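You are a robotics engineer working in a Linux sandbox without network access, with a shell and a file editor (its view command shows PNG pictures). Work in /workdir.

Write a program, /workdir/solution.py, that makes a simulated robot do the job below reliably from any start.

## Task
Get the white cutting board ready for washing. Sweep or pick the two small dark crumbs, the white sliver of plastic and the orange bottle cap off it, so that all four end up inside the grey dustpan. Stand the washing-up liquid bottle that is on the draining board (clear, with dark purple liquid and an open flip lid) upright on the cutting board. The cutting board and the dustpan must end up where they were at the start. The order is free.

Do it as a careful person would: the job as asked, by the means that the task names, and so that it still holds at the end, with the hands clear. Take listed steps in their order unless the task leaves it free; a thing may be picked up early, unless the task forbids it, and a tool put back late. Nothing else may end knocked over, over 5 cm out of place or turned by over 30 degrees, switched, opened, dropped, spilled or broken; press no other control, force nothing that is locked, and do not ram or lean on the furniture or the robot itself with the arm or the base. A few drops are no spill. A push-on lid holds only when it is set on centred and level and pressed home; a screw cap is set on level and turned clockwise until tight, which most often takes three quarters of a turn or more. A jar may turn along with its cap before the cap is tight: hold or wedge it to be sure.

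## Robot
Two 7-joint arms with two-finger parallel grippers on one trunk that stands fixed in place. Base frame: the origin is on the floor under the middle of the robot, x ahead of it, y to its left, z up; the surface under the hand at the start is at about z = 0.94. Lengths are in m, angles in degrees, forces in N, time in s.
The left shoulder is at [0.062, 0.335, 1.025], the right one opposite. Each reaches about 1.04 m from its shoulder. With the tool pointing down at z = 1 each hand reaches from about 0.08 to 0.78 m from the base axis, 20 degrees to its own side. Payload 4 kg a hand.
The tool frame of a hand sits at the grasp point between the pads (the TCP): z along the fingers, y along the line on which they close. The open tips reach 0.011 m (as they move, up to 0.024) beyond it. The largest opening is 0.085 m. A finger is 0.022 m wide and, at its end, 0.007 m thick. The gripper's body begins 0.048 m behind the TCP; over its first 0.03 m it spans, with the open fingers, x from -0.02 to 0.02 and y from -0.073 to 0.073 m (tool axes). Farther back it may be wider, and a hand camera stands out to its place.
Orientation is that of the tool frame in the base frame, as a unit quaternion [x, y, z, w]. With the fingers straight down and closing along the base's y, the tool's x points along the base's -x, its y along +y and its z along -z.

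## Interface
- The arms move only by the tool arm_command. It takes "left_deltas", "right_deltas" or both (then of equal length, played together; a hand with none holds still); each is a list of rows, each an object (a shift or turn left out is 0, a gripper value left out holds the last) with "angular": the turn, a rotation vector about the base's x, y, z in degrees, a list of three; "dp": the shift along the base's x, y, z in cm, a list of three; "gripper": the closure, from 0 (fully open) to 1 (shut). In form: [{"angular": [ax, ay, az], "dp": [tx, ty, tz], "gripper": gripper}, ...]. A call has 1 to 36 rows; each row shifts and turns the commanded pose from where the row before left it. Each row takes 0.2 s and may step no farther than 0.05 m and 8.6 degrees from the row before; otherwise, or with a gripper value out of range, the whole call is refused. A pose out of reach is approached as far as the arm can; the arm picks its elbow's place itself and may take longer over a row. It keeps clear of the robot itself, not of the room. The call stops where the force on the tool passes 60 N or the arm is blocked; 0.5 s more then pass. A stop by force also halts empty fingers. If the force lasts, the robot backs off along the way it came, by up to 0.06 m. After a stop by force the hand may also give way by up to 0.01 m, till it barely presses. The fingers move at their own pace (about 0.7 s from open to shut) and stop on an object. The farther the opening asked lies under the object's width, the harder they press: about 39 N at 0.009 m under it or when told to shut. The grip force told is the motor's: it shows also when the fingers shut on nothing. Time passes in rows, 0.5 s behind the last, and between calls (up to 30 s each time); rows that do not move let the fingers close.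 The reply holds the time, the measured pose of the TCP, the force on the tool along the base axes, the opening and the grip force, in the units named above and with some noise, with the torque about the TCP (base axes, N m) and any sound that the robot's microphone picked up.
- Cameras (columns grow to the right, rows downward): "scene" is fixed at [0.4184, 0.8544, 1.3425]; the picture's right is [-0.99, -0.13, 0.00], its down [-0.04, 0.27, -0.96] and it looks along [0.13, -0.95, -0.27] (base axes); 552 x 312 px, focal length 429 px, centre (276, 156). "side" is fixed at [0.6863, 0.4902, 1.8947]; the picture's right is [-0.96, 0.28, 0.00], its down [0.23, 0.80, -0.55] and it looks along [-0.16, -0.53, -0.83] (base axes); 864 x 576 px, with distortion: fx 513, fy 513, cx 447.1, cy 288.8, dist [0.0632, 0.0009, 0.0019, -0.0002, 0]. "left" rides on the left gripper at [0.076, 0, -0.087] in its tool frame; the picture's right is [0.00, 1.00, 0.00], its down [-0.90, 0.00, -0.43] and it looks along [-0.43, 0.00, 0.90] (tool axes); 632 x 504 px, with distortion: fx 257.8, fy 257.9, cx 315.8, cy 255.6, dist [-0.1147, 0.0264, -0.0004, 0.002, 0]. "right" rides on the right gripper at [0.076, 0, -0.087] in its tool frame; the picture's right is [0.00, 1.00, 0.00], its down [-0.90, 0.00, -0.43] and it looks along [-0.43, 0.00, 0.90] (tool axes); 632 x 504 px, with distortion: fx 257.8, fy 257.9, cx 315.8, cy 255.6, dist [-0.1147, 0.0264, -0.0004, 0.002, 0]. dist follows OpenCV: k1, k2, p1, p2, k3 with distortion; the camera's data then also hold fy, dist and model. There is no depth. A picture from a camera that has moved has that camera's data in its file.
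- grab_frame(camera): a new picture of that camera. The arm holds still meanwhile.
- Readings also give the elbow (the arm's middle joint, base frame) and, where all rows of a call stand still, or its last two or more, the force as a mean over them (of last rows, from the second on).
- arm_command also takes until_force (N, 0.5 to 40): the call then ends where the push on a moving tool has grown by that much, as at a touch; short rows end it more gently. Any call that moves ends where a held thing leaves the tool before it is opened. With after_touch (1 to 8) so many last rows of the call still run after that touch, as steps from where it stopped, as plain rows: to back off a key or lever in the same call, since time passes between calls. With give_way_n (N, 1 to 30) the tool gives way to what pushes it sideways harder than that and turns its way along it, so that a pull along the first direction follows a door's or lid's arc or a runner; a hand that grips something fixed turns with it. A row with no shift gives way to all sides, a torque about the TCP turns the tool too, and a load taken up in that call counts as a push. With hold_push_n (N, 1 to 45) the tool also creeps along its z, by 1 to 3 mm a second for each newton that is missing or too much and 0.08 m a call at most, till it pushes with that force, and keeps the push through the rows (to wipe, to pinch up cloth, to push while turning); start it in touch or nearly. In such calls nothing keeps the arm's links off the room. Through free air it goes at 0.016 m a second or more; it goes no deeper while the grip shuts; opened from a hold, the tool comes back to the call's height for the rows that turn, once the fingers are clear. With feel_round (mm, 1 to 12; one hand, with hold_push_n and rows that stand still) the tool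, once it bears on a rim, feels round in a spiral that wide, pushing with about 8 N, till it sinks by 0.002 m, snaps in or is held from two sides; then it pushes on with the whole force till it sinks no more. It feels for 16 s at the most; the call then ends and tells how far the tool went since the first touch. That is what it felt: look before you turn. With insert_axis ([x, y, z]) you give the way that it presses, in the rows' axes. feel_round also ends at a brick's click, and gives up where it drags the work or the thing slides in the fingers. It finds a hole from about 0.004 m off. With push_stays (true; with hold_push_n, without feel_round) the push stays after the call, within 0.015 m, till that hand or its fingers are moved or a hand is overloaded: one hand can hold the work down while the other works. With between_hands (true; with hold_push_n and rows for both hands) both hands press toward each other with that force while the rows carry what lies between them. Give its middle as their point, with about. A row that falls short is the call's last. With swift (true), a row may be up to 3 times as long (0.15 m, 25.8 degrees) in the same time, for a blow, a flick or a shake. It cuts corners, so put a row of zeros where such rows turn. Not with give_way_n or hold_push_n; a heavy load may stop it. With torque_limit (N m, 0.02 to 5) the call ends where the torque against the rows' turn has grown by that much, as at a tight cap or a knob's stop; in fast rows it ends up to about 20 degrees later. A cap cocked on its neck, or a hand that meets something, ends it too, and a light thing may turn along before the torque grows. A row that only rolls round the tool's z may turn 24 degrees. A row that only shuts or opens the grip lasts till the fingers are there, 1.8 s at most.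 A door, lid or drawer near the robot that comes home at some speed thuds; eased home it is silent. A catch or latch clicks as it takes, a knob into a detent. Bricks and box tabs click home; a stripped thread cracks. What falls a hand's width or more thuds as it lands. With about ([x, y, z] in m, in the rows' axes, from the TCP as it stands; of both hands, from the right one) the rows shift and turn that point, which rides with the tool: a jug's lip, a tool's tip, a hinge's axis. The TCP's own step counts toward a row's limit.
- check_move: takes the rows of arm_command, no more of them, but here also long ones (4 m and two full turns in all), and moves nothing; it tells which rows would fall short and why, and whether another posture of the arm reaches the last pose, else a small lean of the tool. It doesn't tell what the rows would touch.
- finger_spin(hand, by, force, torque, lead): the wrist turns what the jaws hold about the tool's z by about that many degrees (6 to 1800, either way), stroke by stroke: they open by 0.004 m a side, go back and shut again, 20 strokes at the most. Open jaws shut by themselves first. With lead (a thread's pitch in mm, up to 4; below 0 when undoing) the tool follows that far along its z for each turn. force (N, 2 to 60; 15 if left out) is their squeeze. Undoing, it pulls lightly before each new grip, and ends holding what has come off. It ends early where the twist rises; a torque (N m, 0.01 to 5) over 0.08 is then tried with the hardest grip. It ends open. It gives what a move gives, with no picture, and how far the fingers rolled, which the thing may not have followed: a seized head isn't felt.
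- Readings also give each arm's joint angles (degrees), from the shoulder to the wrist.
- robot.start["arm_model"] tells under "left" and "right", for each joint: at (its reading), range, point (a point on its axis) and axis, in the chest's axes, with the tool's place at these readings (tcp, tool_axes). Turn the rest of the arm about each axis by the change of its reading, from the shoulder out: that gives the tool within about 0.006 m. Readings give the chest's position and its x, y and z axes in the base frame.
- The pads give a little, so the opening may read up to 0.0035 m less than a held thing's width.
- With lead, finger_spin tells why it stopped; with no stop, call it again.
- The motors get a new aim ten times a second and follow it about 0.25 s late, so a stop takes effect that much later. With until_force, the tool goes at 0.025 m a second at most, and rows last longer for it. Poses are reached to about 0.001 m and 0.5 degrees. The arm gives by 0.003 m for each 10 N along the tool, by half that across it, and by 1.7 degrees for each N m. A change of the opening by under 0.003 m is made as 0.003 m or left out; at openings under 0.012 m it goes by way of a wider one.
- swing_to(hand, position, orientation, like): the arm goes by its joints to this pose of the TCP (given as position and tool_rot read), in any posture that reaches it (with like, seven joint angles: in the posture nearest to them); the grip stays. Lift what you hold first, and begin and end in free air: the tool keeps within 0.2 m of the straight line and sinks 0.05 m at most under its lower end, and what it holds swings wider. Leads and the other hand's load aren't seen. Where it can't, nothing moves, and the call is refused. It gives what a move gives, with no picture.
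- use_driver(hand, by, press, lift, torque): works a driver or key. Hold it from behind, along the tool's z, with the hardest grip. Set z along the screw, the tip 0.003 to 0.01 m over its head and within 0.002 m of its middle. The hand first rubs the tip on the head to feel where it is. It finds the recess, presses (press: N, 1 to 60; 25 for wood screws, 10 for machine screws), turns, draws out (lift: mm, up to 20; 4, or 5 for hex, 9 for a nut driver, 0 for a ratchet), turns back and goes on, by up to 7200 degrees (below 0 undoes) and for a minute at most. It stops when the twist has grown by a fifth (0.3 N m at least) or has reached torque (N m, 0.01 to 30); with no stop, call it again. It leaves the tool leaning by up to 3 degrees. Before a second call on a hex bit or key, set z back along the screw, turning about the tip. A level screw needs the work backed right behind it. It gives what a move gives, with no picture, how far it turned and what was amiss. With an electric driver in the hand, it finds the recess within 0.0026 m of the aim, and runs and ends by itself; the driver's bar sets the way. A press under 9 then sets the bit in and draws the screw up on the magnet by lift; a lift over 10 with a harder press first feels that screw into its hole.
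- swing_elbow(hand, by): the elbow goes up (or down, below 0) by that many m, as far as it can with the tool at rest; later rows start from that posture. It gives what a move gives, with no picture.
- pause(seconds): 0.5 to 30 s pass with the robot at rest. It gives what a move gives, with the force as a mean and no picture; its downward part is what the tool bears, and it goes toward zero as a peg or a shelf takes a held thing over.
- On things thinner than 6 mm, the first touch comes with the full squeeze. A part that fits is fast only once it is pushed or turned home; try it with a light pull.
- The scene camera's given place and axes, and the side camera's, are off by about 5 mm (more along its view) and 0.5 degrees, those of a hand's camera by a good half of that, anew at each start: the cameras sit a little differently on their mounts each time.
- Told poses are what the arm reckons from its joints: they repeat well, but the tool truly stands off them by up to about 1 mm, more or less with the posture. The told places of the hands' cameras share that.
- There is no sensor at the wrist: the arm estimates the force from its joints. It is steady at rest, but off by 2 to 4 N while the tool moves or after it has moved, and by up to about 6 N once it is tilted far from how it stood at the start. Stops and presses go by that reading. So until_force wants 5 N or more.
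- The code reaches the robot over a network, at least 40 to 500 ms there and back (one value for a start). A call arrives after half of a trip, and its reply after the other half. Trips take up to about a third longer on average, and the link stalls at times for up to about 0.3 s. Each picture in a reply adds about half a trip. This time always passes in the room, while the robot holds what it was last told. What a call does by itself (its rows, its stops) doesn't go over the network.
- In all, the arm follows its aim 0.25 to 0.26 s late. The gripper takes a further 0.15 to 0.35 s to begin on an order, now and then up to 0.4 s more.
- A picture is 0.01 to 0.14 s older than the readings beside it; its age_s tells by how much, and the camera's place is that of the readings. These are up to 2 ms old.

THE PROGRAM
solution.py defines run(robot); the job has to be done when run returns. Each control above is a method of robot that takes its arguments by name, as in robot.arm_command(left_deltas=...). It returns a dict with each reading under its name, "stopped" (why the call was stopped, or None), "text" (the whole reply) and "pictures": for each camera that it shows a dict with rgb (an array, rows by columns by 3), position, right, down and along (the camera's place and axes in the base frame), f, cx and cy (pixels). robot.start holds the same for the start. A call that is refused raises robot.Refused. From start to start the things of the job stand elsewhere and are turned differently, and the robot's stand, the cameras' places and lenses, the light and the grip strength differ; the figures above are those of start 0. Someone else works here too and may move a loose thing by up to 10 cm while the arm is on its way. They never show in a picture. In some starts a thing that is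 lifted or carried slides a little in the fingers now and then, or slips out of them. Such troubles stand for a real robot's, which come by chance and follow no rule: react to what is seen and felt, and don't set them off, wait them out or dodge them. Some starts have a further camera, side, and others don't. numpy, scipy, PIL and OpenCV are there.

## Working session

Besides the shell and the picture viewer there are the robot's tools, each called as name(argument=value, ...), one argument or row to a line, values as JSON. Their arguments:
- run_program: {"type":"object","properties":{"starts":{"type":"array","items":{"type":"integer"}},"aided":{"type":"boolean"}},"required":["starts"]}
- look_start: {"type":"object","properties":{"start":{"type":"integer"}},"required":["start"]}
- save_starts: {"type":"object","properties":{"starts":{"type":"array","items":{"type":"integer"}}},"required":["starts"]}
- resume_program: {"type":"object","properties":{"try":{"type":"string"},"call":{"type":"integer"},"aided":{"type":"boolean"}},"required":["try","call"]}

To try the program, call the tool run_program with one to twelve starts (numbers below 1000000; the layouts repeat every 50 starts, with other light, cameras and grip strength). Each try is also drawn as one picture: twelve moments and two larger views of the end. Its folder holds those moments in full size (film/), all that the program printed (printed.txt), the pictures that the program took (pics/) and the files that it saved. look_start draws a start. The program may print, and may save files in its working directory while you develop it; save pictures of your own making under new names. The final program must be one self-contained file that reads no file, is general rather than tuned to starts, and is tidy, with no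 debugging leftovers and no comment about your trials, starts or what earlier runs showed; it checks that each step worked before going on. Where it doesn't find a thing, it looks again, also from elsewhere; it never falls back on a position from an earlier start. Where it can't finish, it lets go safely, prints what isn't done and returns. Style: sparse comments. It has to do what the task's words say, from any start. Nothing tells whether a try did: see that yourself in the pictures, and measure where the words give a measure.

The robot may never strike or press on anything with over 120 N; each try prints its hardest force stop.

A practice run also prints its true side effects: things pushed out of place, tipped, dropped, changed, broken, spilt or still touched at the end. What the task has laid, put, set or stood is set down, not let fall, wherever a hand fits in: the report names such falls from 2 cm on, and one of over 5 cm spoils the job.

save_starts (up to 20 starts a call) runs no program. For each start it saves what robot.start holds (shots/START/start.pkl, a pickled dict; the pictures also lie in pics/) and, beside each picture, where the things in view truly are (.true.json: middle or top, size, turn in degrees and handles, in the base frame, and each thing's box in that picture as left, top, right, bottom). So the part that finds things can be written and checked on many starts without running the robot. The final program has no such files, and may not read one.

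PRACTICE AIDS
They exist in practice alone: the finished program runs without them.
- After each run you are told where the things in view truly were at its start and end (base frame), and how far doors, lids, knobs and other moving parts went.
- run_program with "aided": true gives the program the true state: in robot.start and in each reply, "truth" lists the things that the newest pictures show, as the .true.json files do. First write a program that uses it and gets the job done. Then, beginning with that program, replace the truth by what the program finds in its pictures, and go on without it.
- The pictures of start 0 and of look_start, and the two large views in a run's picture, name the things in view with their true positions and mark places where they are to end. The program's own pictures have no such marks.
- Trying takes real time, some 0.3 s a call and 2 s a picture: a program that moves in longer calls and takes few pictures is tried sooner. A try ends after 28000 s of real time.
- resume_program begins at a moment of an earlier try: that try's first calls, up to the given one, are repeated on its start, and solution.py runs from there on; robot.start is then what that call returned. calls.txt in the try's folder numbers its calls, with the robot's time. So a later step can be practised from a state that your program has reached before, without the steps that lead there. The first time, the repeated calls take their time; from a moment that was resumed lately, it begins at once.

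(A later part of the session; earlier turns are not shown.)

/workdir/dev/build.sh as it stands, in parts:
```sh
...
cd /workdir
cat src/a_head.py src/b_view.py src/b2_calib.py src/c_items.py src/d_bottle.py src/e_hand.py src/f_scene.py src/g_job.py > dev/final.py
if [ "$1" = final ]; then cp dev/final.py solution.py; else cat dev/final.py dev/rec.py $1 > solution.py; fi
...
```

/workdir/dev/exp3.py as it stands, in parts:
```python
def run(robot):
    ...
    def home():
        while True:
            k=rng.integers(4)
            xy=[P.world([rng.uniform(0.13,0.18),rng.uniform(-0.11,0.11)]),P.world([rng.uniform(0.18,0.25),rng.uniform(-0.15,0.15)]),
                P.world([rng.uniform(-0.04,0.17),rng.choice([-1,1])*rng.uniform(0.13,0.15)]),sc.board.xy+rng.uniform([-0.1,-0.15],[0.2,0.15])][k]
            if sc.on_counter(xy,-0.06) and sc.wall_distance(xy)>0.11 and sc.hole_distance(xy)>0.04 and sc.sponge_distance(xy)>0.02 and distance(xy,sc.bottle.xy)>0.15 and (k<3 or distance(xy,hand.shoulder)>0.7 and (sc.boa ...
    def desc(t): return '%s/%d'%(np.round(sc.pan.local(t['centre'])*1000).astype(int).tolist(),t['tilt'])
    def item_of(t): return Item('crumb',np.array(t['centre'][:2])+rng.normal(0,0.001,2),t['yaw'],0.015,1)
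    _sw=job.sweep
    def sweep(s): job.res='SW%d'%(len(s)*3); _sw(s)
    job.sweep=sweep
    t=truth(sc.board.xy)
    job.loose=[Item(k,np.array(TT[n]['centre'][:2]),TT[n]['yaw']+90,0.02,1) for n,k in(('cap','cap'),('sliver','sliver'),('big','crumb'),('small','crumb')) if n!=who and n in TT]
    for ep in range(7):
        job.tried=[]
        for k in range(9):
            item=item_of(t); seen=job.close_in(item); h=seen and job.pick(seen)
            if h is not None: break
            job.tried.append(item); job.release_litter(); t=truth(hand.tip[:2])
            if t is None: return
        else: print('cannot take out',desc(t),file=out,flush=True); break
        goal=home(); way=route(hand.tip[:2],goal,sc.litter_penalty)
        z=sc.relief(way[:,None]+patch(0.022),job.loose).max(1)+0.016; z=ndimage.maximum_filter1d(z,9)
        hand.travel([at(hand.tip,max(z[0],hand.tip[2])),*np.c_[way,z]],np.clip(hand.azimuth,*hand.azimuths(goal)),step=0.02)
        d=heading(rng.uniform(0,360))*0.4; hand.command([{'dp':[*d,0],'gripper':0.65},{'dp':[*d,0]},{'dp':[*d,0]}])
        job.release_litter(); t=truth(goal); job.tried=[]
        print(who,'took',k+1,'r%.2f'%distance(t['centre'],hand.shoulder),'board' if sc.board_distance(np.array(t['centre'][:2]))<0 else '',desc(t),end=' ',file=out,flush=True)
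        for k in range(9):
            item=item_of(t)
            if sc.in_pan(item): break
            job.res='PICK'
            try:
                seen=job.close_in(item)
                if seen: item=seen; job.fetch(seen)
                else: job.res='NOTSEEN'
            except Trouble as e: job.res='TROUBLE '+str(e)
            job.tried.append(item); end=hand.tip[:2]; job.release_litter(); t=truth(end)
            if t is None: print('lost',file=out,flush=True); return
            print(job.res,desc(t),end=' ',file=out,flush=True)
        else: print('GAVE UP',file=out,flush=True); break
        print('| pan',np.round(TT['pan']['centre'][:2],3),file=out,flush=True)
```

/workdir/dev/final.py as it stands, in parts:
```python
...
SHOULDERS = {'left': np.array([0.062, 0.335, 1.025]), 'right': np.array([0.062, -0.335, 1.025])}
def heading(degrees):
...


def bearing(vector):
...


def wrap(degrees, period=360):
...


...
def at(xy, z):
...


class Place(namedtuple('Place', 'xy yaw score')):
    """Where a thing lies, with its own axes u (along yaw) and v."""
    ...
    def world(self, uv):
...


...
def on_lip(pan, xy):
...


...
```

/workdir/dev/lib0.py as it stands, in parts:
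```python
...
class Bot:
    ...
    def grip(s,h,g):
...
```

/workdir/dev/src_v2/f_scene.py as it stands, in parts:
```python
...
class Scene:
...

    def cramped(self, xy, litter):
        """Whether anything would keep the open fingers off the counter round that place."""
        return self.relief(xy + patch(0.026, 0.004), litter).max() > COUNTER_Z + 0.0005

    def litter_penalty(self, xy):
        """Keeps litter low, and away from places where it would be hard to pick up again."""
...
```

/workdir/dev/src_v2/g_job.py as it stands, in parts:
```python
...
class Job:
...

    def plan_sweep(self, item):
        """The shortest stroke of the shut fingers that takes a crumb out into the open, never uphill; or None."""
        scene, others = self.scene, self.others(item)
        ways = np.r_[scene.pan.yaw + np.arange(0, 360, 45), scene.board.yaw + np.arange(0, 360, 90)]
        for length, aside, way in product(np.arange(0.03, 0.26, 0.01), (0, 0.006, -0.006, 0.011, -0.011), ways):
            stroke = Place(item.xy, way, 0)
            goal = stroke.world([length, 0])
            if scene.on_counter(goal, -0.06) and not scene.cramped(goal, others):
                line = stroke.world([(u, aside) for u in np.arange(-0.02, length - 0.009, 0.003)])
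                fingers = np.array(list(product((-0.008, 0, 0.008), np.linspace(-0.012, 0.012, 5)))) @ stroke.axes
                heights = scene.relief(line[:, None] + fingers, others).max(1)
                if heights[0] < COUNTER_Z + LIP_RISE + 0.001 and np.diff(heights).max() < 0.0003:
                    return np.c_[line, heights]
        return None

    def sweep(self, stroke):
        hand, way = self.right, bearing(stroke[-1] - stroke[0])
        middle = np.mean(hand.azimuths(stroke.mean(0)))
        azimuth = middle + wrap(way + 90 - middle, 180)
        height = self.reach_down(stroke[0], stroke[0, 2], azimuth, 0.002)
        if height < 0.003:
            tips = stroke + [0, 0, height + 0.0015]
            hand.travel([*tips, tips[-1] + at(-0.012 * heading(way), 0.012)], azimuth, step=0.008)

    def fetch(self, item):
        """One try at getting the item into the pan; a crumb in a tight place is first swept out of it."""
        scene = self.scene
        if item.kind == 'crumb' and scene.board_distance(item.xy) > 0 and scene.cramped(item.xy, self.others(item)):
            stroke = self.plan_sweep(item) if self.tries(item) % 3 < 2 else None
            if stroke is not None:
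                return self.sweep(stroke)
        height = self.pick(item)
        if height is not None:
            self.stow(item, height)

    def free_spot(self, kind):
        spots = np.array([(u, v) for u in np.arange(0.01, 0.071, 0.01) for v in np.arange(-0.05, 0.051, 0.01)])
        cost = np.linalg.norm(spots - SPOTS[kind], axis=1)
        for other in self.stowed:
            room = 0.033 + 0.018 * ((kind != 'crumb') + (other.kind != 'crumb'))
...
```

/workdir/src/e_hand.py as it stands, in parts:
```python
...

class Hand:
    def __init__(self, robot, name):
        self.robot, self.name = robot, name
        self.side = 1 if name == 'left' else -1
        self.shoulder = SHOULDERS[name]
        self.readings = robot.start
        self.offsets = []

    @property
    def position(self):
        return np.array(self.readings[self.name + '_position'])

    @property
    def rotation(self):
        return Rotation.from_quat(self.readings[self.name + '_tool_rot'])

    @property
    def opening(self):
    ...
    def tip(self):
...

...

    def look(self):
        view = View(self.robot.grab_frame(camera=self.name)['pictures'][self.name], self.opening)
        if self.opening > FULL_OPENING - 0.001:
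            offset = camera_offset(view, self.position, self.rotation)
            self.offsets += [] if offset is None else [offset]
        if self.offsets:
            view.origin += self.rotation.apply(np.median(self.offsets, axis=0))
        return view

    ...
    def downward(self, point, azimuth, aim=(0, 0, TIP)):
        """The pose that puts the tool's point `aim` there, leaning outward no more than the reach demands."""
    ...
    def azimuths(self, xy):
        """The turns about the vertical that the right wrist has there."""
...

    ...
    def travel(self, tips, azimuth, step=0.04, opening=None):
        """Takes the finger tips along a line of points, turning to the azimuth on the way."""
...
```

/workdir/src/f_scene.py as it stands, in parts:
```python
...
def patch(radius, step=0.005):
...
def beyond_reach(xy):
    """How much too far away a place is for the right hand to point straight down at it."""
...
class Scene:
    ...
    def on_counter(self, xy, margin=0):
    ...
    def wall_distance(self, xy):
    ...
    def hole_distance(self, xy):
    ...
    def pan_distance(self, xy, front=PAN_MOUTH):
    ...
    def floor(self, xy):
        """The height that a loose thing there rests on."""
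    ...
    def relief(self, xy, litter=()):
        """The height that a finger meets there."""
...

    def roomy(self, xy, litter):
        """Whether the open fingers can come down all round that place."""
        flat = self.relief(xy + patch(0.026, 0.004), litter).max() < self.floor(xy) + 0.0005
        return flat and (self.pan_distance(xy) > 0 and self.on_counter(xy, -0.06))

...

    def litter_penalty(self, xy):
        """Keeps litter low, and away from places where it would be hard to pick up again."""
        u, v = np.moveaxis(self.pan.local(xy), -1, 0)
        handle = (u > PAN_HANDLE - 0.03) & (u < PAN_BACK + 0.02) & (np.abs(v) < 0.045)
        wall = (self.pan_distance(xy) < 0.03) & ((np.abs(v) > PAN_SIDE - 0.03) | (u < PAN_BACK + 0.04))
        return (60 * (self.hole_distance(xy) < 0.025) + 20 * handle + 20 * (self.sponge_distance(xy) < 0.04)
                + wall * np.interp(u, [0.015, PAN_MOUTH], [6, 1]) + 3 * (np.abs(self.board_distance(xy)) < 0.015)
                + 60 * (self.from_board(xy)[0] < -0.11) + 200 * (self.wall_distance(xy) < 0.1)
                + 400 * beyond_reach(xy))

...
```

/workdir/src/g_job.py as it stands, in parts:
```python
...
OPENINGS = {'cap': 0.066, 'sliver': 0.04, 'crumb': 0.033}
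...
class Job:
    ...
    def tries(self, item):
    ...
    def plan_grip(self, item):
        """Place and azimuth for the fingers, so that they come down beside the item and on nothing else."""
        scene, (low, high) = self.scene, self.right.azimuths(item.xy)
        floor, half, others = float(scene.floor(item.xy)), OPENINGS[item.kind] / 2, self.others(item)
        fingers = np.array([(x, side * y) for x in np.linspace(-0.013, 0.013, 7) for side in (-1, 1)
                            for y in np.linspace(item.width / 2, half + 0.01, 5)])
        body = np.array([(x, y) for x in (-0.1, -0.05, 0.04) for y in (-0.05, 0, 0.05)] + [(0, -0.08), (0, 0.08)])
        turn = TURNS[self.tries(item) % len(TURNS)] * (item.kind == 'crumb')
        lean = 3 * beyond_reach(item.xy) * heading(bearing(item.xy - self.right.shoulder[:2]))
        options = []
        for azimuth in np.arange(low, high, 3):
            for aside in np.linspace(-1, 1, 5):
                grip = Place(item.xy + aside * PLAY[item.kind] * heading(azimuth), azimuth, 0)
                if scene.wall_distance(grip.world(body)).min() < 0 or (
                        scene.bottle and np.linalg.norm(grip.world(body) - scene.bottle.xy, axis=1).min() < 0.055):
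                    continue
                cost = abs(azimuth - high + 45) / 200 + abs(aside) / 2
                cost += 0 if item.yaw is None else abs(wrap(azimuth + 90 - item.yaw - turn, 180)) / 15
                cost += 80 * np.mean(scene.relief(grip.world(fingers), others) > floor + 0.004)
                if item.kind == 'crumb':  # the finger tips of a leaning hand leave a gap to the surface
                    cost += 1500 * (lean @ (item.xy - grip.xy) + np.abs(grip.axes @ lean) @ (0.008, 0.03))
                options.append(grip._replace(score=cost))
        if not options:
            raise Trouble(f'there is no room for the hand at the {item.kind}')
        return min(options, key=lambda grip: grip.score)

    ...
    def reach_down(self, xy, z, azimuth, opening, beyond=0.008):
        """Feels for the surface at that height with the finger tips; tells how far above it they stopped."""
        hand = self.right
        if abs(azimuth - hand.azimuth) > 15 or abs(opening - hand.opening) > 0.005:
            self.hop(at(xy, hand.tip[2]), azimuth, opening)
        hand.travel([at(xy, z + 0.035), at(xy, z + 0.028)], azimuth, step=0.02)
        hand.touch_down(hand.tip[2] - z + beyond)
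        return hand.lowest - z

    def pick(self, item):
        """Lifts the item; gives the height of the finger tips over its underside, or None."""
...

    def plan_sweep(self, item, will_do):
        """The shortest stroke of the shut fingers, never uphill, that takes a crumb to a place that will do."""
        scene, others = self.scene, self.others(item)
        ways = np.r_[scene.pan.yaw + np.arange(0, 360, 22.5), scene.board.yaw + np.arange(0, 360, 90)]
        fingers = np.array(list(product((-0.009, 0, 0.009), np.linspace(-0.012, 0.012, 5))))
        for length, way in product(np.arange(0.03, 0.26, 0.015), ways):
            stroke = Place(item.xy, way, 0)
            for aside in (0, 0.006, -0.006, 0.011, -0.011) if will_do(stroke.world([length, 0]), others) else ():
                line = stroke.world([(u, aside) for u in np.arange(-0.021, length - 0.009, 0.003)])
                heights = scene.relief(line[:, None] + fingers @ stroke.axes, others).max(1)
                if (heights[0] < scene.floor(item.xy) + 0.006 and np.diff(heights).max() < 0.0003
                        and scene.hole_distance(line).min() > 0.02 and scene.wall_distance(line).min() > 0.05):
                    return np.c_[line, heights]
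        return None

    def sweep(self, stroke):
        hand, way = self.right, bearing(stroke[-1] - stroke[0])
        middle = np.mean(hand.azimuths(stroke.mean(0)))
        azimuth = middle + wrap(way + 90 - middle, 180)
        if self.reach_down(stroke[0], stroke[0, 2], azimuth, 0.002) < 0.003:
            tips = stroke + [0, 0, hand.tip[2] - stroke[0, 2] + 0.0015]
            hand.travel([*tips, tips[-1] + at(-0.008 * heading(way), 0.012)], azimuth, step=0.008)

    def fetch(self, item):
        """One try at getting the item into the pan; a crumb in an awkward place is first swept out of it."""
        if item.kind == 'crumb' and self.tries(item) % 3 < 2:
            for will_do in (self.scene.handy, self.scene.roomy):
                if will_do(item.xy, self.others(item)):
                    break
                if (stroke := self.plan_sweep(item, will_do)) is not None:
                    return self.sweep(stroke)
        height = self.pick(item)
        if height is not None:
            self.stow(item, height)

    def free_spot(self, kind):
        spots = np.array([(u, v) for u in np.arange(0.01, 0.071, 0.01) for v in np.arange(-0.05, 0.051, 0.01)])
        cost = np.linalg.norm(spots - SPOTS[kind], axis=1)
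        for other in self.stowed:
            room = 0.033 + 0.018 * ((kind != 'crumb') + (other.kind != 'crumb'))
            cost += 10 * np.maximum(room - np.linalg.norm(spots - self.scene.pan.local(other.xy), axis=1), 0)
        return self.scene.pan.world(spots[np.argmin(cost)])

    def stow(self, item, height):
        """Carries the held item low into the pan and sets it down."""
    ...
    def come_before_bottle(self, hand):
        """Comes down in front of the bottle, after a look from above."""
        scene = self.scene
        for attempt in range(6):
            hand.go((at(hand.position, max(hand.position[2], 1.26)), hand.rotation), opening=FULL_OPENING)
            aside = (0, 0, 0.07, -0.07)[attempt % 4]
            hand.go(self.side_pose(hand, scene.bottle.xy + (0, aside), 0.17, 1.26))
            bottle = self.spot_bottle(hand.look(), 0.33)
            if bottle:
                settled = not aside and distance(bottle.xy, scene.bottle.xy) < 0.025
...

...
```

run_program(
  starts=[67,52,73,76,61],
  aided=true,
)

```text
start 67: the program ran to its end; ended at 815 s after 461 calls; force stops 1, the hardest at 60 N; side effects: none; picture: runs/018_start67/film.png
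truly, at the start (base frame, m): crumb middle [0.532, 0.04, 0.954], turned -90.0 degrees; dustpan middle [0.544, -0.466, 0.972], turned 2.0 degrees; crumb middle [0.511, -0.02, 0.954], turned -90.0 degrees; plastic scrap middle [0.519, -0.1, 0.955], turned -90.0 degrees; plant feed bottle cap middle [0.61, 0.01, 0.963], turned -90.0 degrees; washing-up liquid bottle middle [0.765, 0.237, 1.041], turned 43.0 degrees; plastic board middle [0.55, -0.02, 0.945], turned -90.0 degrees; washing-up liquid bottle cap middle [0.765, 0.237, 1.143], turned 43.0 degrees; washing-up liquid bottle flip lid middle [0.785, 0.216, 1.146], turned to 176.0 degrees (shut 0.0, open 185.0)
truly, at the end (base frame, m): crumb middle [0.579, -0.464, 0.946], turned -130.0 degrees; dustpan middle [0.538, -0.469, 0.972], turned 2.0 degrees; crumb middle [0.511, -0.02, 0.954], turned -90.0 degrees; plastic scrap middle [0.52, -0.1, 0.955], turned -90.0 degrees; plant feed bottle cap middle [0.61, 0.01, 0.963], turned -90.0 degrees; washing-up liquid bottle middle [0.765, 0.237, 1.041], turned 43.0 degrees; plastic board middle [0.55, -0.02, 0.945], turned -90.0 degrees
truly, parts that move: washing-up liquid bottle flip lid turns from 0 (shut) to 185 (open) degrees: 176 at the start, 176 to 176 on the way, 176 at the end; kitchen light switch turns from -5 (shut) to 5 (open) degrees: 5 at the start, 5 to 5 on the way, 5 at the end

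start 52: the program ran to its end; ended at 515 s after 273 calls; force stops 0; side effects: none; picture: runs/018_start52/film.png
truly, at the start (base frame, m): crumb middle [0.482, 0.09, 0.954], turned -90.0 degrees; dustpan middle [0.643, -0.394, 0.972], turned 22.0 degrees; crumb middle [0.461, 0.03, 0.954], turned -90.0 degrees; plastic scrap middle [0.469, -0.05, 0.955], turned -90.0 degrees; plant feed bottle cap middle [0.56, 0.06, 0.963], turned -90.0 degrees; washing-up liquid bottle middle [0.688, 0.196, 1.041], turned 5.0 degrees; plastic board middle [0.5, 0.03, 0.945], turned -90.0 degrees; washing-up liquid bottle flip lid middle [0.691, 0.167, 1.146], turned to 176.0 degrees (shut 0.0, open 185.0); washing-up liquid bottle cap middle [0.688, 0.196, 1.143], turned 5.0 degrees; sponge middle [0.71, 0.03, 0.956]
truly, at the end (base frame, m): crumb middle [0.482, 0.09, 0.954], turned -90.0 degrees; dustpan middle [0.636, -0.397, 0.972], turned 22.0 degrees; crumb middle [0.788, -0.28, 0.942], turned 95.0 degrees; plastic scrap middle [0.469, -0.05, 0.955], turned -90.0 degrees; plant feed bottle cap middle [0.56, 0.06, 0.963], turned -90.0 degrees; washing-up liquid bottle middle [0.688, 0.196, 1.041], turned 5.0 degrees; plastic board middle [0.5, 0.03, 0.945], turned -90.0 degrees; sponge middle [0.71, 0.03, 0.956]; kitchen light switch middle [0.885, 0.041, 1.281], turned to 5.0 degrees (shut -5.0, open 5.0)
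truly, parts that move: washing-up liquid bottle flip lid turns from 0 (shut) to 185 (open) degrees: 176 at the start, 176 to 176 on the way, 176 at the end; kitchen light switch turns from -5 (shut) to 5 (open) degrees: 5 at the start, 5 to 5 on the way, 5 at the end

start 73: the program ran to its end; ended at 274 s after 131 calls; force stops 0; side effects: none; picture: runs/018_start73/film.png
truly, at the start (base frame, m): crumb middle [0.532, 0.09, 0.954], turned -90.0 degrees; dustpan middle [0.614, -0.362, 0.972], turned 15.0 degrees; crumb middle [0.511, 0.03, 0.954], turned -90.0 degrees; plastic scrap middle [0.519, -0.05, 0.955], turned -90.0 degrees; plant feed bottle cap middle [0.61, 0.06, 0.963], turned -90.0 degrees; washing-up liquid bottle middle [0.715, 0.196, 1.041], turned 16.0 degrees; plastic board middle [0.55, 0.03, 0.945], turned -90.0 degrees; washing-up liquid bottle cap middle [0.715, 0.196, 1.143], turned 16.0 degrees; washing-up liquid bottle flip lid middle [0.723, 0.168, 1.146], turned to 176.0 degrees (shut 0.0, open 185.0)
truly, at the end (base frame, m): crumb middle [0.532, 0.09, 0.954], turned -90.0 degrees; dustpan middle [0.614, -0.362, 0.972], turned 15.0 degrees; crumb middle [0.841, -0.335, 0.942], turned -66.0 degrees; plastic scrap middle [0.519, -0.05, 0.955], turned -90.0 degrees; plant feed bottle cap middle [0.61, 0.06, 0.963], turned -90.0 degrees; washing-up liquid bottle middle [0.715, 0.196, 1.041], turned 16.0 degrees; plastic board middle [0.55, 0.03, 0.945], turned -90.0 degrees; sponge middle [0.76, 0.03, 0.956]
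truly, parts that move: washing-up liquid bottle flip lid turns from 0 (shut) to 185 (open) degrees: 176 at the start, 176 to 176 on the way, 176 at the end; kitchen light switch turns from -5 (shut) to 5 (open) degrees: 5 at the start, 5 to 5 on the way, 5 at the end

start 76: the program ran to its end; ended at 165 s after 108 calls; force stops 0; side effects: none; picture: runs/018_start76/film.png
truly, at the start (base frame, m): crumb middle [0.482, 0.09, 0.954], turned -90.0 degrees; dustpan middle [0.66, -0.353, 0.972], turned 29.0 degrees; crumb middle [0.461, 0.03, 0.954], turned -90.0 degrees; plastic scrap middle [0.469, -0.05, 0.955], turned -90.0 degrees; plant feed bottle cap middle [0.56, 0.06, 0.963], turned -90.0 degrees; washing-up liquid bottle middle [0.771, 0.34, 1.041], turned -157.0 degrees; plastic board middle [0.5, 0.03, 0.945], turned -90.0 degrees; sponge middle [0.71, 0.03, 0.956]
truly, at the end (base frame, m): crumb middle [0.886, -0.442, 0.943], turned -55.0 degrees; dustpan middle [0.66, -0.353, 0.972], turned 29.0 degrees; crumb middle [0.461, 0.031, 0.954], turned -90.0 degrees; plastic scrap middle [0.47, -0.049, 0.955], turned -90.0 degrees; plant feed bottle cap middle [0.56, 0.06, 0.963], turned -90.0 degrees; washing-up liquid bottle middle [0.771, 0.34, 1.041], turned -157.0 degrees; plastic board middle [0.5, 0.03, 0.945], turned -90.0 degrees
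truly, parts that move: kitchen light switch turns from -5 (shut) to 5 (open) degrees: 5 at the start, 5 to 5 on the way, 5 at the end; washing-up liquid bottle flip lid turns from 0 (shut) to 185 (open) degrees: 176 at the start, 176 to 176 on the way, 176 at the end

start 61: the program ran to its end; ended at 313 s after 205 calls; force stops 0; side effects: none; picture: runs/018_start61/film.png
truly, at the start (base frame, m): crumb middle [0.532, 0.04, 0.954], turned -90.0 degrees; dustpan middle [0.716, -0.37, 0.972], turned 165.0 degrees; crumb middle [0.511, -0.02, 0.954], turned -90.0 degrees; plastic scrap middle [0.519, -0.1, 0.955], turned -90.0 degrees; plant feed bottle cap middle [0.61, 0.01, 0.963], turned -90.0 degrees; washing-up liquid bottle middle [0.802, 0.171, 1.041], turned -92.0 degrees; plastic board middle [0.55, -0.02, 0.945], turned -90.0 degrees; washing-up liquid bottle flip lid middle [0.773, 0.172, 1.146], turned to 176.0 degrees (shut 0.0, open 185.0); washing-up liquid bottle cap middle [0.802, 0.171, 1.143], turned -92.0 degrees
truly, at the end (base frame, m): crumb middle [0.532, 0.04, 0.954], turned -90.0 degrees; dustpan middle [0.677, -0.348, 0.972], turned -176.0 degrees; crumb middle [0.635, -0.348, 0.946], turned -50.0 degrees; plastic scrap middle [0.52, -0.099, 0.955], turned -90.0 degrees; plant feed bottle cap middle [0.61, 0.01, 0.963], turned -90.0 degrees; washing-up liquid bottle middle [0.802, 0.171, 1.041], turned -92.0 degrees; plastic board middle [0.55, -0.02, 0.945], turned -90.0 degrees; sponge middle [0.76, -0.02, 0.956]
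truly, parts that move: washing-up liquid bottle flip lid turns from 0 (shut) to 185 (open) degrees: 176 at the start, 176 to 176 on the way, 176 at the end; kitchen light switch turns from -5 (shut) to 5 (open) degrees: 5 at the start, 5 to 5 on the way, 5 at the end
```

```bash
cd /workdir; for s in 67 52 73 76 61; do echo == $s; cut -c1-330 runs/018_start$s/exp.txt; done
```

```text
== 67
big took 1 r0.44  [-38, 176]/160 PICK [40, 1]/160 | pan [ 0.544 -0.466]
big took 1 r0.66  [169, 14]/11 SW72 [202, 55]/4 SW57 [199, 101]/4 PICK [188, 103]/4 SW42 [193, 131]/4 SW42 [193, 159]/4 PICK [178, 162]/4 PICK [40, 3]/4 | pan [ 0.545 -0.466]
big took 1 r0.70  [221, 72]/129 SW42 [195, 96]/129 PICK [42, 1]/130 | pan [ 0.543 -0.466]
big took 1 r0.47  [-8, 211]/4 PICK [39, -1]/4 | pan [ 0.543 -0.466]
big took 1 r0.53  [48, 152]/160 PICK [50, 152]/160 PICK [36, 2]/162 | pan [ 0.542 -0.468]
big took 2 r0.70  [217, 91]/4 SW42 [202, 71]/4 SW57 [201, 117]/4 PICK [39, -1]/4 | pan [ 0.539 -0.468]
big took 1 r0.63  [139, 21]/12 SW162 [212, 129]/4 SW42 [202, 156]/4 PICK [200, 157]/5 PICK [204, 156]/5 PICK [203, 155]/163 PICK [197, 152]/163 PICK [200, 149]/163 PICK [35, 1]/163 | pan [ 0.538 -0.469]
== 52
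small took 1 r0.70  [169, 127]/173 NOTSEEN [169, 127]/173 SW252 [-70, 129]/173 PICK [-72, 129]/173 PICK [40, -1]/173 | pan [ 0.643 -0.394]
small took 1 r0.66  [129, 135]/173 SW207 [-6, 137]/173 SW57 [-44, 153]/173 PICK [-43, 152]/173 PICK [41, 0]/174 | pan [ 0.642 -0.394]
small took 2 r0.72  [167, 47]/2 SW102 [169, 46]/2 SW90 [170, 48]/31 NOTSEEN [170, 48]/31 PICK [169, 47]/31 SW102 [171, 49]/2 SW72 [176, 56]/31 NOTSEEN [176, 56]/31 NOTSEEN [176, 56]/31 PICK [176, 53]/31 GAVE UP
== 73
small took 1 r0.73  [162, -57]/41 SW57 [191, -55]/33 SW42 [208, -55]/33 PICK [211, -54]/33 PICK [212, -54]/33 PICK [214, -53]/33 PICK [212, -53]/2 PICK [223, -50]/33 PICK [224, -49]/33 SW42 [226, -30]/33 GAVE UP
== 76
big took 1 r0.75  [225, 407]/160 PICK [23, 376]/129 SW42 [48, 403]/129 PICK [40, 2]/129 | pan [ 0.66  -0.353]
big took 1 r0.83  [154, -188]/5 TROUBLE there is no room for the hand at the crumb [154, -188]/5 TROUBLE there is no room for the hand at the crumb [154, -188]/5 TROUBLE there is no room for the hand at the crumb [154, -188]/5 TROUBLE there is no room for the hand at the crumb [154, -188]/5 TROUBLE there is no room for the hand 
== 61
small took 1 r0.54  [144, -55]/8 SW72 [239, -24]/1 NOTSEEN [239, -24]/1 PICK [238, -28]/31 PICK [239, -31]/31 PICK [40, 1]/32 | pan [ 0.673 -0.348]
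small took 1 r0.72  [-96, -128]/173 SW57 [-54, -162]/173 SW42 [-28, -162]/173 PICK [-27, -162]/173 PICK [-24, -160]/173 PICK [-22, -160]/173 PICK [-22, -160]/173 PICK [-22, -160]/173 PICK [-23, -160]/173 PICK [40, -2]/174 GAVE UP
```

```bash
cd /workdir; grep -n -B14 -A8 -m1 -e '-> sweep' runs/018_start61/log.txt | cut -c1-200; echo; grep -e 'sweep' runs/018_start52/log.txt | cut -c1-140 | sed -n '14,40p'; grep 'limit' runs/018_start67/log.txt | cut -c1-200
```

```text
34-37.6 #23 look_down.hop r [0.6328 -0.2979 1.0700] w 0.085 g0 F [-0.7, -0.4, -0.7] J [5, 38, 5, 48, -3, 94, 168] 
35-37.6 #24 pic6 look_down
36-37.6    truth small [0.5950 -0.2830 0.9480] -100.000 8
37-37.6 #25 pic7 
38-37.6   -> plan_grip ([0.5961 -0.2837],-11.517,0.291)
39-39.4 #26 close_in.hop r [0.5964 -0.2834 1.0247] w 0.033 g0 F [-0.8, 0.2, -0.9] J [7, 32, 4, 66, -2, 81, 165] 
40-39.4 #27 pic7 close_in
41-39.4   -> litter_in ((crumb,[0.6001 -0.2871],255.000,0.017,0.347))
42-39.4   -> close_in (crumb,[0.6001 -0.2871],255.000,0.017,0.347)
43-40.3 #28 reach_down.hop r [0.5968 -0.2836 1.0484] w 0.033 g0 F [-0.3, -0.5, -1.0] J [7, 32, 4, 61, -2, 86, 165] 
44-43.4 #29 reach_down.hop r [0.6206 -0.2848 1.0248] w 0.003 g0 F [0.4, -0.2, 0.2] J [14, 37, 21, 59, -12, 86, 101] 
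45-44.3 #30 sweep.reach_down r [0.6212 -0.2837 0.9987] w 0.003 g0 F [-1.0, -0.8, 0.4] J [15, 37, 20, 64, -13, 81, 102] 
46-48.8 #31 sweep.reach_down r [0.6212 -0.2840 0.9692] w 0.003 g0 F [0.4, 0.1, 0.2] J [14, 38, 20, 67, -13, 76, 102] STOP  the force on the tool changed by as much as was asked; the commanded pose 
47-51.7 #32 sweep.sweep r [0.5595 -0.2922 0.9756] w 0.003 g0 F [-2.1, -0.7, -0.8] J [16, 30, 19, 81, -10, 71, 102] 
48:51.7   -> sweep None
49-52.9 #33 release_litter r [0.5599 -0.2922 0.9758] w 0.017 g0 F [-0.8, -1.1, -1.0] J [16, 30, 19, 81, -10, 71, 101] 
50-54.0 #34 release_litter r [0.5602 -0.2930 1.0494] w 0.017 g0 F [0.0, -2.9, -1.5] J [17, 27, 21, 72, -9, 83, 101] 
51-57.4 #35 look_down.hop r [0.6023 -0.2994 1.0705] w 0.085 g0 F [-1.0, -2.2, 0.1] J [6, 33, 5, 56, -2, 91, 169] 
52-57.4 #36 pic8 look_down
53-57.4    truth pan [0.6700 -0.3450 0.9720] 179.000 0
54-57.4    truth small [0.4950 -0.2880 0.9430] -94.000 1
55-57.4 #37 pic9 
56-57.4   -> plan_grip ([0.4932 -0.2869],-4.629,0.262)

299.9 #160 sweep.reach_down r [0.7753 -0.3039 0.9960] w 0.002 g0 F [-1.2, -1.2, -0.1] J [7, 56, 22, 28, -19, 87, 2] 
304.4 #161 sweep.reach_down r [0.7751 -0.3044 0.9685] w 0.002 g0 F [-1.3, -0.6, 0.9] J [8, 55, 24, 34, -21, 82, 4] STOP  the force on the to
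308.4 #162 sweep.sweep r [0.7782 -0.2148 0.9784] w 0.002 g0 F [-0.2, 1.3, -0.1] J [13, 58, 23, 26, -21, 87, -5] 
308.4   -> sweep None
329.1 #172 sweep.reach_down r [0.7789 -0.3100 0.9965] w 0.003 g0 F [0.3, -0.5, -0.7] J [7, 55, 22, 29, -20, 86, 3] 
333.5 #173 sweep.reach_down r [0.7785 -0.3096 0.9685] w 0.003 g0 F [-0.8, -0.2, 2.6] J [8, 55, 22, 35, -19, 81, 4] STOP  the force on the to
337.2 #174 sweep.sweep r [0.7809 -0.2323 0.9780] w 0.003 g0 F [-0.4, 1.3, 0.4] J [12, 58, 21, 26, -19, 86, -4] 
337.2   -> sweep None
397.9 #212 sweep.reach_down r [0.7764 -0.3039 0.9949] w 0.001 g0 F [0.1, -0.8, 1.1] J [7, 56, 22, 28, -19, 87, 2] 
402.1 #213 sweep.reach_down r [0.7767 -0.3038 0.9683] w 0.001 g0 F [0.2, -2.1, 1.7] J [8, 55, 21, 34, -18, 81, 3] STOP  the force on the too
406.3 #214 sweep.sweep r [0.7781 -0.2126 0.9785] w 0.001 g0 F [-1.2, -0.5, -0.2] J [14, 57, 21, 29, -18, 84, -6] 
406.3   -> sweep None
428.5 #224 sweep.reach_down r [0.7802 -0.3078 0.9947] w 0.002 g0 F [-0.5, -1.0, 0.1] J [6, 56, 21, 28, -19, 86, 2] 
432.9 #225 sweep.reach_down r [0.7798 -0.3075 0.9679] w 0.002 g0 F [-1.6, -0.9, 0.5] J [7, 56, 21, 34, -18, 81, 3] STOP  the force on the to
436.1 #226 sweep.sweep r [0.7813 -0.2477 0.9776] w 0.002 g0 F [0.4, -1.3, -0.8] J [10, 58, 20, 27, -18, 86, -3] 
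436.1   -> sweep None
159.4 #88 fetch.pick r [0.7367 -0.3603 0.9675] w 0.010 g0 F [-1.7, -0.8, 3.1] J [7, 57, 39, 34, -32, 92, 30] STOP  the force on the tool passed its limit at 60 N (the readings are from afte
```

```bash
cd /workdir; python - <<'E'
p='src/f_scene.py'; s=open(p).read()
s=s.replace('''    def roomy(''','''    def slant(self, xy):
        """How the gap under the finger tips grows along x and y, where the hand has to lean or the surface slopes."""
        outward = heading(bearing(xy - SHOULDERS['right'][:2]))
        return 3 * beyond_reach(xy) * outward + on_lip(self.pan, xy) * 0.16 * heading(self.pan.yaw)

    def roomy(''')
open(p,'w').write(s)

p='src/g_job.py'; s=open(p).read()
a=s.index('    def plan_sweep('); b=s.index('    def fetch(')
s=s[:a]+'''    def plan_sweep(self, item, will_do):
        """The shortest stroke, never uphill, that takes a crumb between the open fingers to a place that will do."""
        scene, others = self.scene, self.others(item)
        ways = np.r_[scene.pan.yaw + np.arange(0, 360, 22.5), scene.board.yaw + np.arange(0, 360, 90)]
        fingers = np.array(list(product(np.linspace(-0.025, 0.025, 7), np.linspace(-0.012, 0.012, 5))))
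        for length, way in product(np.arange(0.03, 0.26, 0.015), ways):
            stroke = Place(item.xy, way, 0)
            for aside in (0, 0.005, -0.005, 0.01, -0.01) if will_do(stroke.world([length, 0]), others) else ():
                line = stroke.world([(u, aside) for u in np.arange(0.002, length + 0.016, 0.003)])
                heights = scene.relief(line[:, None] + fingers @ stroke.axes, others).max(1)
                if (heights[0] < scene.floor(item.xy) + 0.0045 and np.diff(heights).max() < 0.0001
                        and scene.hole_distance(line).min() > 0.02 and scene.wall_distance(line).min() > 0.05):
                    return np.c_[line, heights]
        return None

    def sweep(self, stroke):
        hand, way = self.right, bearing(stroke[-1] - stroke[0])
        middle = np.mean(hand.azimuths(stroke.mean(0)))
        azimuth = middle + wrap(way + 90 - middle, 180)
        height = self.reach_down(stroke[0], stroke[0, 2], azimuth, OPENINGS['crumb'])
        if height < 0.003:
            tips = stroke + [0, 0, max(height, 0) + 0.0012]
            tips[:, 2] += [dip(hand.downward(tip, azimuth)[1], hand.opening) for tip in tips]
            hand.travel([*tips, tips[-1] + at(-0.006 * heading(way), 0.006)], azimuth, step=0.008)

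'''+s[b:]
s=s.replace('''        lean = 3 * beyond_reach(item.xy) * heading(bearing(item.xy - self.right.shoulder[:2]))
''','''        slant = scene.slant(item.xy) * (item.kind == 'crumb')
''')
s=s.replace('''                if item.kind == 'crumb':  # the finger tips of a leaning hand leave a gap to the surface
                    cost += 1500 * (lean @ (item.xy - grip.xy) + np.abs(grip.axes @ lean) @ (0.008, 0.03))
''','''                cost += 1500 * np.abs(grip.axes @ slant) @ (0.008, 0.03) - 400 * slant @ (grip.xy - item.xy)
''')
s=s.replace("cost += 1500 * np.abs(grip.axes @ slant) @ (0.008, 0.03) - 400 * slant @ (grip.xy - item.xy)","cost += 1500 * np.abs(grip.axes @ slant) @ (0.008, 0.03) - 900 * slant @ (grip.xy - item.xy)")
s=s.replace("cost = abs(azimuth - high + 45) / 200 + abs(aside) / 2","cost = abs(azimuth - high + 45) / 200 + aside ** 2")
s=s.replace("        return hand.lowest - z\n","        return hand.tip[2] - dip(hand.rotation, hand.opening) - z\n")
open(p,'w').write(s)

p='src/e_hand.py'; s=open(p).read()
a=s.index('    @property\n    def lowest'); b=s.index('    def look(')
s=s[:a]+s[b:]
s=s.replace('''class Hand:''','''def dip(rotation, opening):
    """How far the lowest corner of the finger tips lies under their middle."""
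    return np.abs(rotation.as_matrix()[2, :2]) @ (0.008, opening / 2 + 0.007)


class Hand:''')
open(p,'w').write(s)
E
grep -n "dip" src/*.py | grep -v liquid
```

```text
src/e_hand.py:16:def dip(rotation, opening):
src/g_job.py:225:        return hand.tip[2] - dip(hand.rotation, hand.opening) - z
src/g_job.py:263:            tips[:, 2] += [dip(hand.downward(tip, azimuth)[1], hand.opening) for tip in tips]
src/g_job.py:412:        if first_dip is None:
src/g_job.py:414:        far_edge = (view.origin[2] - (start[2] - GRIP_HEIGHT) - LIQUID[1]) / first_dip
src/g_job.py:421:            now = slid if dip is None else (dip - first_dip) * far_edge
src/g_job.py:423:            if hand.opening < 0.015 or (not astride and (not held or dip is None or now > 0.018)):
```

```bash
cd /workdir; python - <<'E'
p='src/f_scene.py'; s=open(p).read()
a=s.index('    def roomy('); b=s.index('    def litter_penalty')
s=s[:a]+'''    def cramped(self, xy, litter):
        """Whether anything would keep the open fingers off the surface round that place."""
        return self.relief(xy + patch(0.026, 0.004), litter).max() > self.floor(xy) + 0.0005

'''+s[b:]
open(p,'w').write(s)

p='src/e_hand.py'; s=open(p).read()
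s=s.replace('def dip(','def low_corner(')
open(p,'w').write(s)

p='src/g_job.py'; s=open(p).read()
s=s.replace('hand.tip[2] - dip(','hand.tip[2] - low_corner(')
a=s.index('    def plan_sweep('); b=s.index('    def free_spot(')
s=s[:a]+'''    def plan_sweep(self, item):
        """The shortest stroke, never uphill, that takes a crumb between the open fingers out into the open."""
        scene, others = self.scene, self.others(item)
        ways = np.r_[scene.pan.yaw + np.arange(0, 360, 22.5), scene.board.yaw + np.arange(0, 360, 90)]
        ways = ways[scene.slant(item.xy) @ heading(ways) > -0.04]
        fingers = np.array(list(product(np.linspace(-0.025, 0.025, 7), np.linspace(-0.012, 0.012, 5))))
        for length, way in product(np.arange(0.03, 0.26, 0.015), ways):
            stroke = Place(item.xy, way, 0)
            goal = stroke.world([length, 0])
            if scene.pan_distance(goal) < 0 or not scene.on_counter(goal, -0.06) or scene.cramped(goal, others):
                continue
            for aside in (0, 0.005, -0.005, 0.01, -0.01):
                line = stroke.world([(u, aside) for u in np.arange(0.002, length + 0.016, 0.003)])
                heights = scene.relief(line[:, None] + fingers @ stroke.axes, others).max(1)
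                if (heights[0] < scene.floor(item.xy) + 0.0045 and np.diff(heights).max() < 0.0001
                        and scene.hole_distance(line).min() > 0.02 and scene.wall_distance(line).min() > 0.05):
                    return np.c_[line, heights]
        return None

    def sweep(self, stroke):
        hand, way = self.right, bearing(stroke[-1] - stroke[0])
        middle = np.mean(hand.azimuths(stroke.mean(0)))
        azimuth = middle + wrap(way + 90 - middle, 180)
        height = self.reach_down(stroke[0], stroke[0, 2], azimuth, OPENINGS['crumb'])
        if height < 0.003:
            tips = stroke + [0, 0, max(height, 0) + 0.0012]
            tips[:, 2] += [low_corner(hand.downward(tip, azimuth)[1], hand.opening) for tip in tips]
            hand.travel([*tips, tips[-1] + at(-0.006 * heading(way), 0.006)], azimuth, step=0.008)

    def fetch(self, item):
        """One try at getting the item into the pan; a crumb in a tight place is first swept out of it."""
        if item.kind == 'crumb' and self.tries(item) % 3 < 2 and self.scene.cramped(item.xy, self.others(item)):
            if (stroke := self.plan_sweep(item)) is not None:
                return self.sweep(stroke)
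        height = self.pick(item)
        if height is not None:
            self.stow(item, height)

'''+s[b:]
open(p,'w').write(s)
p='dev/exp3.py'; s=open(p).read()
s=s.replace("k=rng.integers(4)","k=rng.choice([0,0,0,0,2,3])").replace("sc.wall_distance(xy)>0.11","sc.wall_distance(xy)>0.13").replace("for k in range(9):","for k in range(14):").replace("range(7)","range(6)")
s=s.replace("job.res='PICK'","job.res='P'").replace("'NOTSEEN'","'NS'").replace("'TROUBLE '+str(e)","'TROUBLE '+str(e)[:20]")
open(p,'w').write(s)
E
dev/build.sh dev/exp3.py
```

```text
(no output)
```

run_program(
  starts=[55,57,61,66,69,78],
  aided=true,
)

```text
start 55: the program ran to its end; ended at 430 s after 235 calls; force stops 0; side effects: none; picture: runs/019_start55/film.png
truly, at the start (base frame, m): crumb middle [0.482, 0.09, 0.954], turned -90.0 degrees; dustpan middle [0.683, -0.381, 0.972], turned 92.0 degrees; crumb middle [0.461, 0.03, 0.954], turned -90.0 degrees; plastic scrap middle [0.469, -0.05, 0.955], turned -90.0 degrees; plant feed bottle cap middle [0.56, 0.06, 0.963], turned -90.0 degrees; washing-up liquid bottle middle [0.382, 0.318, 1.041], turned -66.0 degrees; plastic board middle [0.5, 0.03, 0.945], turned -90.0 degrees; washing-up liquid bottle flip lid middle [0.356, 0.306, 1.146], turned to 176.0 degrees (shut 0.0, open 185.0); washing-up liquid bottle cap middle [0.382, 0.318, 1.143], turned -66.0 degrees; sponge middle [0.71, 0.03, 0.956]
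truly, at the end (base frame, m): crumb middle [0.687, -0.343, 0.947], turned 125.0 degrees; dustpan middle [0.696, -0.388, 0.972], turned 92.0 degrees; crumb middle [0.461, 0.03, 0.954], turned -90.0 degrees; plastic scrap middle [0.469, -0.05, 0.955], turned -90.0 degrees; plant feed bottle cap middle [0.56, 0.06, 0.963], turned -90.0 degrees; washing-up liquid bottle middle [0.382, 0.318, 1.041], turned -66.0 degrees; plastic board middle [0.5, 0.03, 0.945], turned -90.0 degrees; washing-up liquid bottle flip lid middle [0.356, 0.306, 1.146], turned to 176.0 degrees (shut 0.0, open 185.0); washing-up liquid bottle cap middle [0.382, 0.318, 1.143], turned -66.0 degrees; sponge middle [0.71, 0.03, 0.956]
truly, parts that move: washing-up liquid bottle flip lid turns from 0 (shut) to 185 (open) degrees: 176 at the start, 176 to 176 on the way, 176 at the end; kitchen light switch turns from -5 (shut) to 5 (open) degrees: 5 at the start, 5 to 5 on the way, 5 at the end

start 57: the program ran to its end; ended at 599 s after 336 calls; force stops 0; side effects: crumb broken; dustpan was pushed out of place; picture: runs/019_start57/film.png
truly, at the start (base frame, m): crumb middle [0.532, 0.14, 0.954], turned -90.0 degrees; dustpan middle [0.591, -0.297, 0.972], turned 104.0 degrees; crumb middle [0.511, 0.08, 0.954], turned -90.0 degrees; plastic scrap middle [0.519, 0.0, 0.955], turned -90.0 degrees; plant feed bottle cap middle [0.61, 0.11, 0.963], turned -90.0 degrees; washing-up liquid bottle middle [0.815, 0.275, 1.041], turned -10.0 degrees; plastic board middle [0.55, 0.08, 0.945], turned -90.0 degrees
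truly, at the end (base frame, m): crumb middle [0.681, -0.161, 0.943], turned 175.0 degrees; dustpan middle [0.59, -0.39, 0.972], turned 56.0 degrees; crumb middle [0.511, 0.081, 0.954], turned -90.0 degrees; plastic scrap middle [0.52, 0.001, 0.955], turned -90.0 degrees; plant feed bottle cap middle [0.61, 0.11, 0.963], turned -90.0 degrees; washing-up liquid bottle middle [0.815, 0.275, 1.041], turned -10.0 degrees; plastic board middle [0.55, 0.08, 0.945], turned -90.0 degrees
truly, parts that move: washing-up liquid bottle flip lid turns from 0 (shut) to 185 (open) degrees: 176 at the start, 176 to 176 on the way, 176 at the end; kitchen light switch turns from -5 (shut) to 5 (open) degrees: 5 at the start, 5 to 5 on the way, 5 at the end

start 61: the program ran to its end; ended at 486 s after 313 calls; force stops 0; side effects: none; picture: runs/019_start61/film.png
truly, at the start (base frame, m): crumb middle [0.532, 0.04, 0.954], turned -90.0 degrees; dustpan middle [0.716, -0.37, 0.972], turned 165.0 degrees; crumb middle [0.511, -0.02, 0.954], turned -90.0 degrees; plastic scrap middle [0.519, -0.1, 0.955], turned -90.0 degrees; plant feed bottle cap middle [0.61, 0.01, 0.963], turned -90.0 degrees; washing-up liquid bottle middle [0.802, 0.171, 1.041], turned -92.0 degrees; plastic board middle [0.55, -0.02, 0.945], turned -90.0 degrees; washing-up liquid bottle flip lid middle [0.773, 0.172, 1.146], turned to 176.0 degrees (shut 0.0, open 185.0); washing-up liquid bottle cap middle [0.802, 0.171, 1.143], turned -92.0 degrees
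truly, at the end (base frame, m): crumb middle [0.532, 0.04, 0.954], turned -90.0 degrees; dustpan middle [0.729, -0.39, 0.972], turned 164.0 degrees; crumb middle [0.682, -0.361, 0.946], turned 162.0 degrees; plastic scrap middle [0.52, -0.099, 0.955], turned -90.0 degrees; plant feed bottle cap middle [0.61, 0.01, 0.963], turned -90.0 degrees; washing-up liquid bottle middle [0.802, 0.171, 1.041], turned -92.0 degrees; plastic board middle [0.55, -0.02, 0.945], turned -90.0 degrees; sponge middle [0.76, -0.02, 0.956]
truly, parts that move: washing-up liquid bottle flip lid turns from 0 (shut) to 185 (open) degrees: 176 at the start, 176 to 176 on the way, 176 at the end; kitchen light switch turns from -5 (shut) to 5 (open) degrees: 5 at the start, 5 to 5 on the way, 5 at the end

start 66: the program ran to its end; ended at 664 s after 377 calls; force stops 0; side effects: none; picture: runs/019_start66/film.png
truly, at the start (base frame, m): crumb middle [0.482, 0.09, 0.954], turned -90.0 degrees; dustpan middle [0.518, -0.344, 0.972], turned 49.0 degrees; crumb middle [0.461, 0.03, 0.954], turned -90.0 degrees; plastic scrap middle [0.469, -0.05, 0.955], turned -90.0 degrees; plant feed bottle cap middle [0.56, 0.06, 0.963], turned -90.0 degrees; washing-up liquid bottle middle [0.69, 0.252, 1.041], turned -160.0 degrees; plastic board middle [0.5, 0.03, 0.945], turned -90.0 degrees; washing-up liquid bottle cap middle [0.69, 0.252, 1.143], turned -160.0 degrees; washing-up liquid bottle flip lid middle [0.68, 0.279, 1.146], turned to 176.0 degrees (shut 0.0, open 185.0); sponge middle [0.71, 0.03, 0.956]
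truly, at the end (base frame, m): crumb middle [0.483, 0.09, 0.954], turned -90.0 degrees; dustpan middle [0.515, -0.359, 0.972], turned 45.0 degrees; crumb middle [0.644, 0.162, 0.942], turned 35.0 degrees; plastic scrap middle [0.47, -0.05, 0.955], turned -90.0 degrees; plant feed bottle cap middle [0.56, 0.06, 0.963], turned -90.0 degrees; washing-up liquid bottle middle [0.69, 0.252, 1.041], turned -160.0 degrees; plastic board middle [0.5, 0.03, 0.945], turned -90.0 degrees; sponge middle [0.71, 0.03, 0.956]; washing-up liquid bottle cap middle [0.69, 0.252, 1.143], turned -160.0 degrees; kitchen light switch middle [0.885, 0.041, 1.281], turned to 5.0 degrees (shut -5.0, open 5.0); washing-up liquid bottle flip lid middle [0.68, 0.279, 1.146], turned to 176.0 degrees (shut 0.0, open 185.0)
truly, parts that move: washing-up liquid bottle flip lid turns from 0 (shut) to 185 (open) degrees: 176 at the start, 176 to 176 on the way, 176 at the end; kitchen light switch turns from -5 (shut) to 5 (open) degrees: 5 at the start, 5 to 5 on the way, 5 at the end; tap lever turns from 0 (shut) to 26 (open) degrees: -0 at the start, -0 to -0 on the way, -0 at the end; tap spout turns from -75 (shut) to 75 (open) degrees: -27.8 at the start, -27.8 to -27.8 on the way, -27.8 at the end; tap temperature swivel turns from -45 (shut) to 45 (open) degrees: 0 at the start, 0 to 0 on the way, 0 at the end

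start 69: the program ran to its end; ended at 825 s after 390 calls; force stops 0; side effects: none; picture: runs/019_start69/film.png
truly, at the start (base frame, m): crumb middle [0.482, 0.09, 0.954], turned -90.0 degrees; dustpan middle [0.682, -0.369, 0.972], turned 154.0 degrees; crumb middle [0.461, 0.03, 0.954], turned -90.0 degrees; plastic scrap middle [0.469, -0.05, 0.955], turned -90.0 degrees; plant feed bottle cap middle [0.56, 0.06, 0.963], turned -90.0 degrees; washing-up liquid bottle middle [0.457, 0.253, 1.041], turned -48.0 degrees; plastic board middle [0.5, 0.03, 0.945], turned -90.0 degrees; washing-up liquid bottle flip lid middle [0.436, 0.234, 1.146], turned to 176.0 degrees (shut 0.0, open 185.0); washing-up liquid bottle cap middle [0.457, 0.253, 1.143], turned -48.0 degrees; sponge middle [0.71, 0.03, 0.956]
truly, at the end (base frame, m): crumb middle [0.67, -0.364, 0.946], turned 0.0 degrees; dustpan middle [0.705, -0.379, 0.972], turned 154.0 degrees; crumb middle [0.461, 0.03, 0.954], turned -90.0 degrees; plastic scrap middle [0.47, -0.05, 0.955], turned -90.0 degrees; plant feed bottle cap middle [0.56, 0.06, 0.963], turned -90.0 degrees; washing-up liquid bottle middle [0.457, 0.253, 1.041], turned -48.0 degrees; plastic board middle [0.5, 0.03, 0.945], turned -90.0 degrees; washing-up liquid bottle cap middle [0.457, 0.253, 1.143], turned -48.0 degrees; washing-up liquid bottle flip lid middle [0.436, 0.234, 1.146], turned to 176.0 degrees (shut 0.0, open 185.0); sponge middle [0.71, 0.03, 0.956]
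truly, parts that move: washing-up liquid bottle flip lid turns from 0 (shut) to 185 (open) degrees: 176 at the start, 176 to 176 on the way, 176 at the end; kitchen light switch turns from -5 (shut) to 5 (open) degrees: 5 at the start, 5 to 5 on the way, 5 at the end

start 78: the program ran to its end; ended at 476 s after 262 calls; force stops 0; side effects: none; picture: runs/019_start78/film.png
truly, at the start (base frame, m): crumb middle [0.432, 0.09, 0.954], turned -90.0 degrees; dustpan middle [0.629, -0.373, 0.972], turned 109.0 degrees; crumb middle [0.411, 0.03, 0.954], turned -90.0 degrees; plastic scrap middle [0.419, -0.05, 0.955], turned -90.0 degrees; plant feed bottle cap middle [0.51, 0.06, 0.963], turned -90.0 degrees; washing-up liquid bottle middle [0.782, 0.216, 1.041], turned -44.0 degrees; plastic board middle [0.45, 0.03, 0.945], turned -90.0 degrees; sponge middle [0.66, 0.03, 0.956]; washing-up liquid bottle flip lid middle [0.762, 0.195, 1.146], turned to 176.0 degrees (shut 0.0, open 185.0); washing-up liquid bottle cap middle [0.782, 0.216, 1.143], turned -44.0 degrees
truly, at the end (base frame, m): crumb middle [0.616, -0.336, 0.947], turned 69.0 degrees; dustpan middle [0.63, -0.385, 0.972], turned 109.0 degrees; crumb middle [0.411, 0.03, 0.954], turned -90.0 degrees; plastic scrap middle [0.419, -0.05, 0.955], turned -90.0 degrees; plant feed bottle cap middle [0.51, 0.06, 0.963], turned -90.0 degrees; washing-up liquid bottle middle [0.782, 0.216, 1.041], turned -44.0 degrees; plastic board middle [0.45, 0.03, 0.945], turned -90.0 degrees; sponge middle [0.66, 0.03, 0.956]; tap spout middle [0.669, 0.571, 1.138], turned to -27.8 degrees (shut -75.0, open 75.0)
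truly, parts that move: washing-up liquid bottle flip lid turns from 0 (shut) to 185 (open) degrees: 176 at the start, 176 to 176 on the way, 176 at the end; tap lever turns from 0 (shut) to 26 (open) degrees: -0 at the start, -0 to -0 on the way, -0 at the end; tap spout turns from -75 (shut) to 75 (open) degrees: -27.8 at the start, -27.8 to -27.8 on the way, -27.8 at the end; kitchen light switch turns from -5 (shut) to 5 (open) degrees: 5 at the start, 5 to 5 on the way, 5 at the end
```

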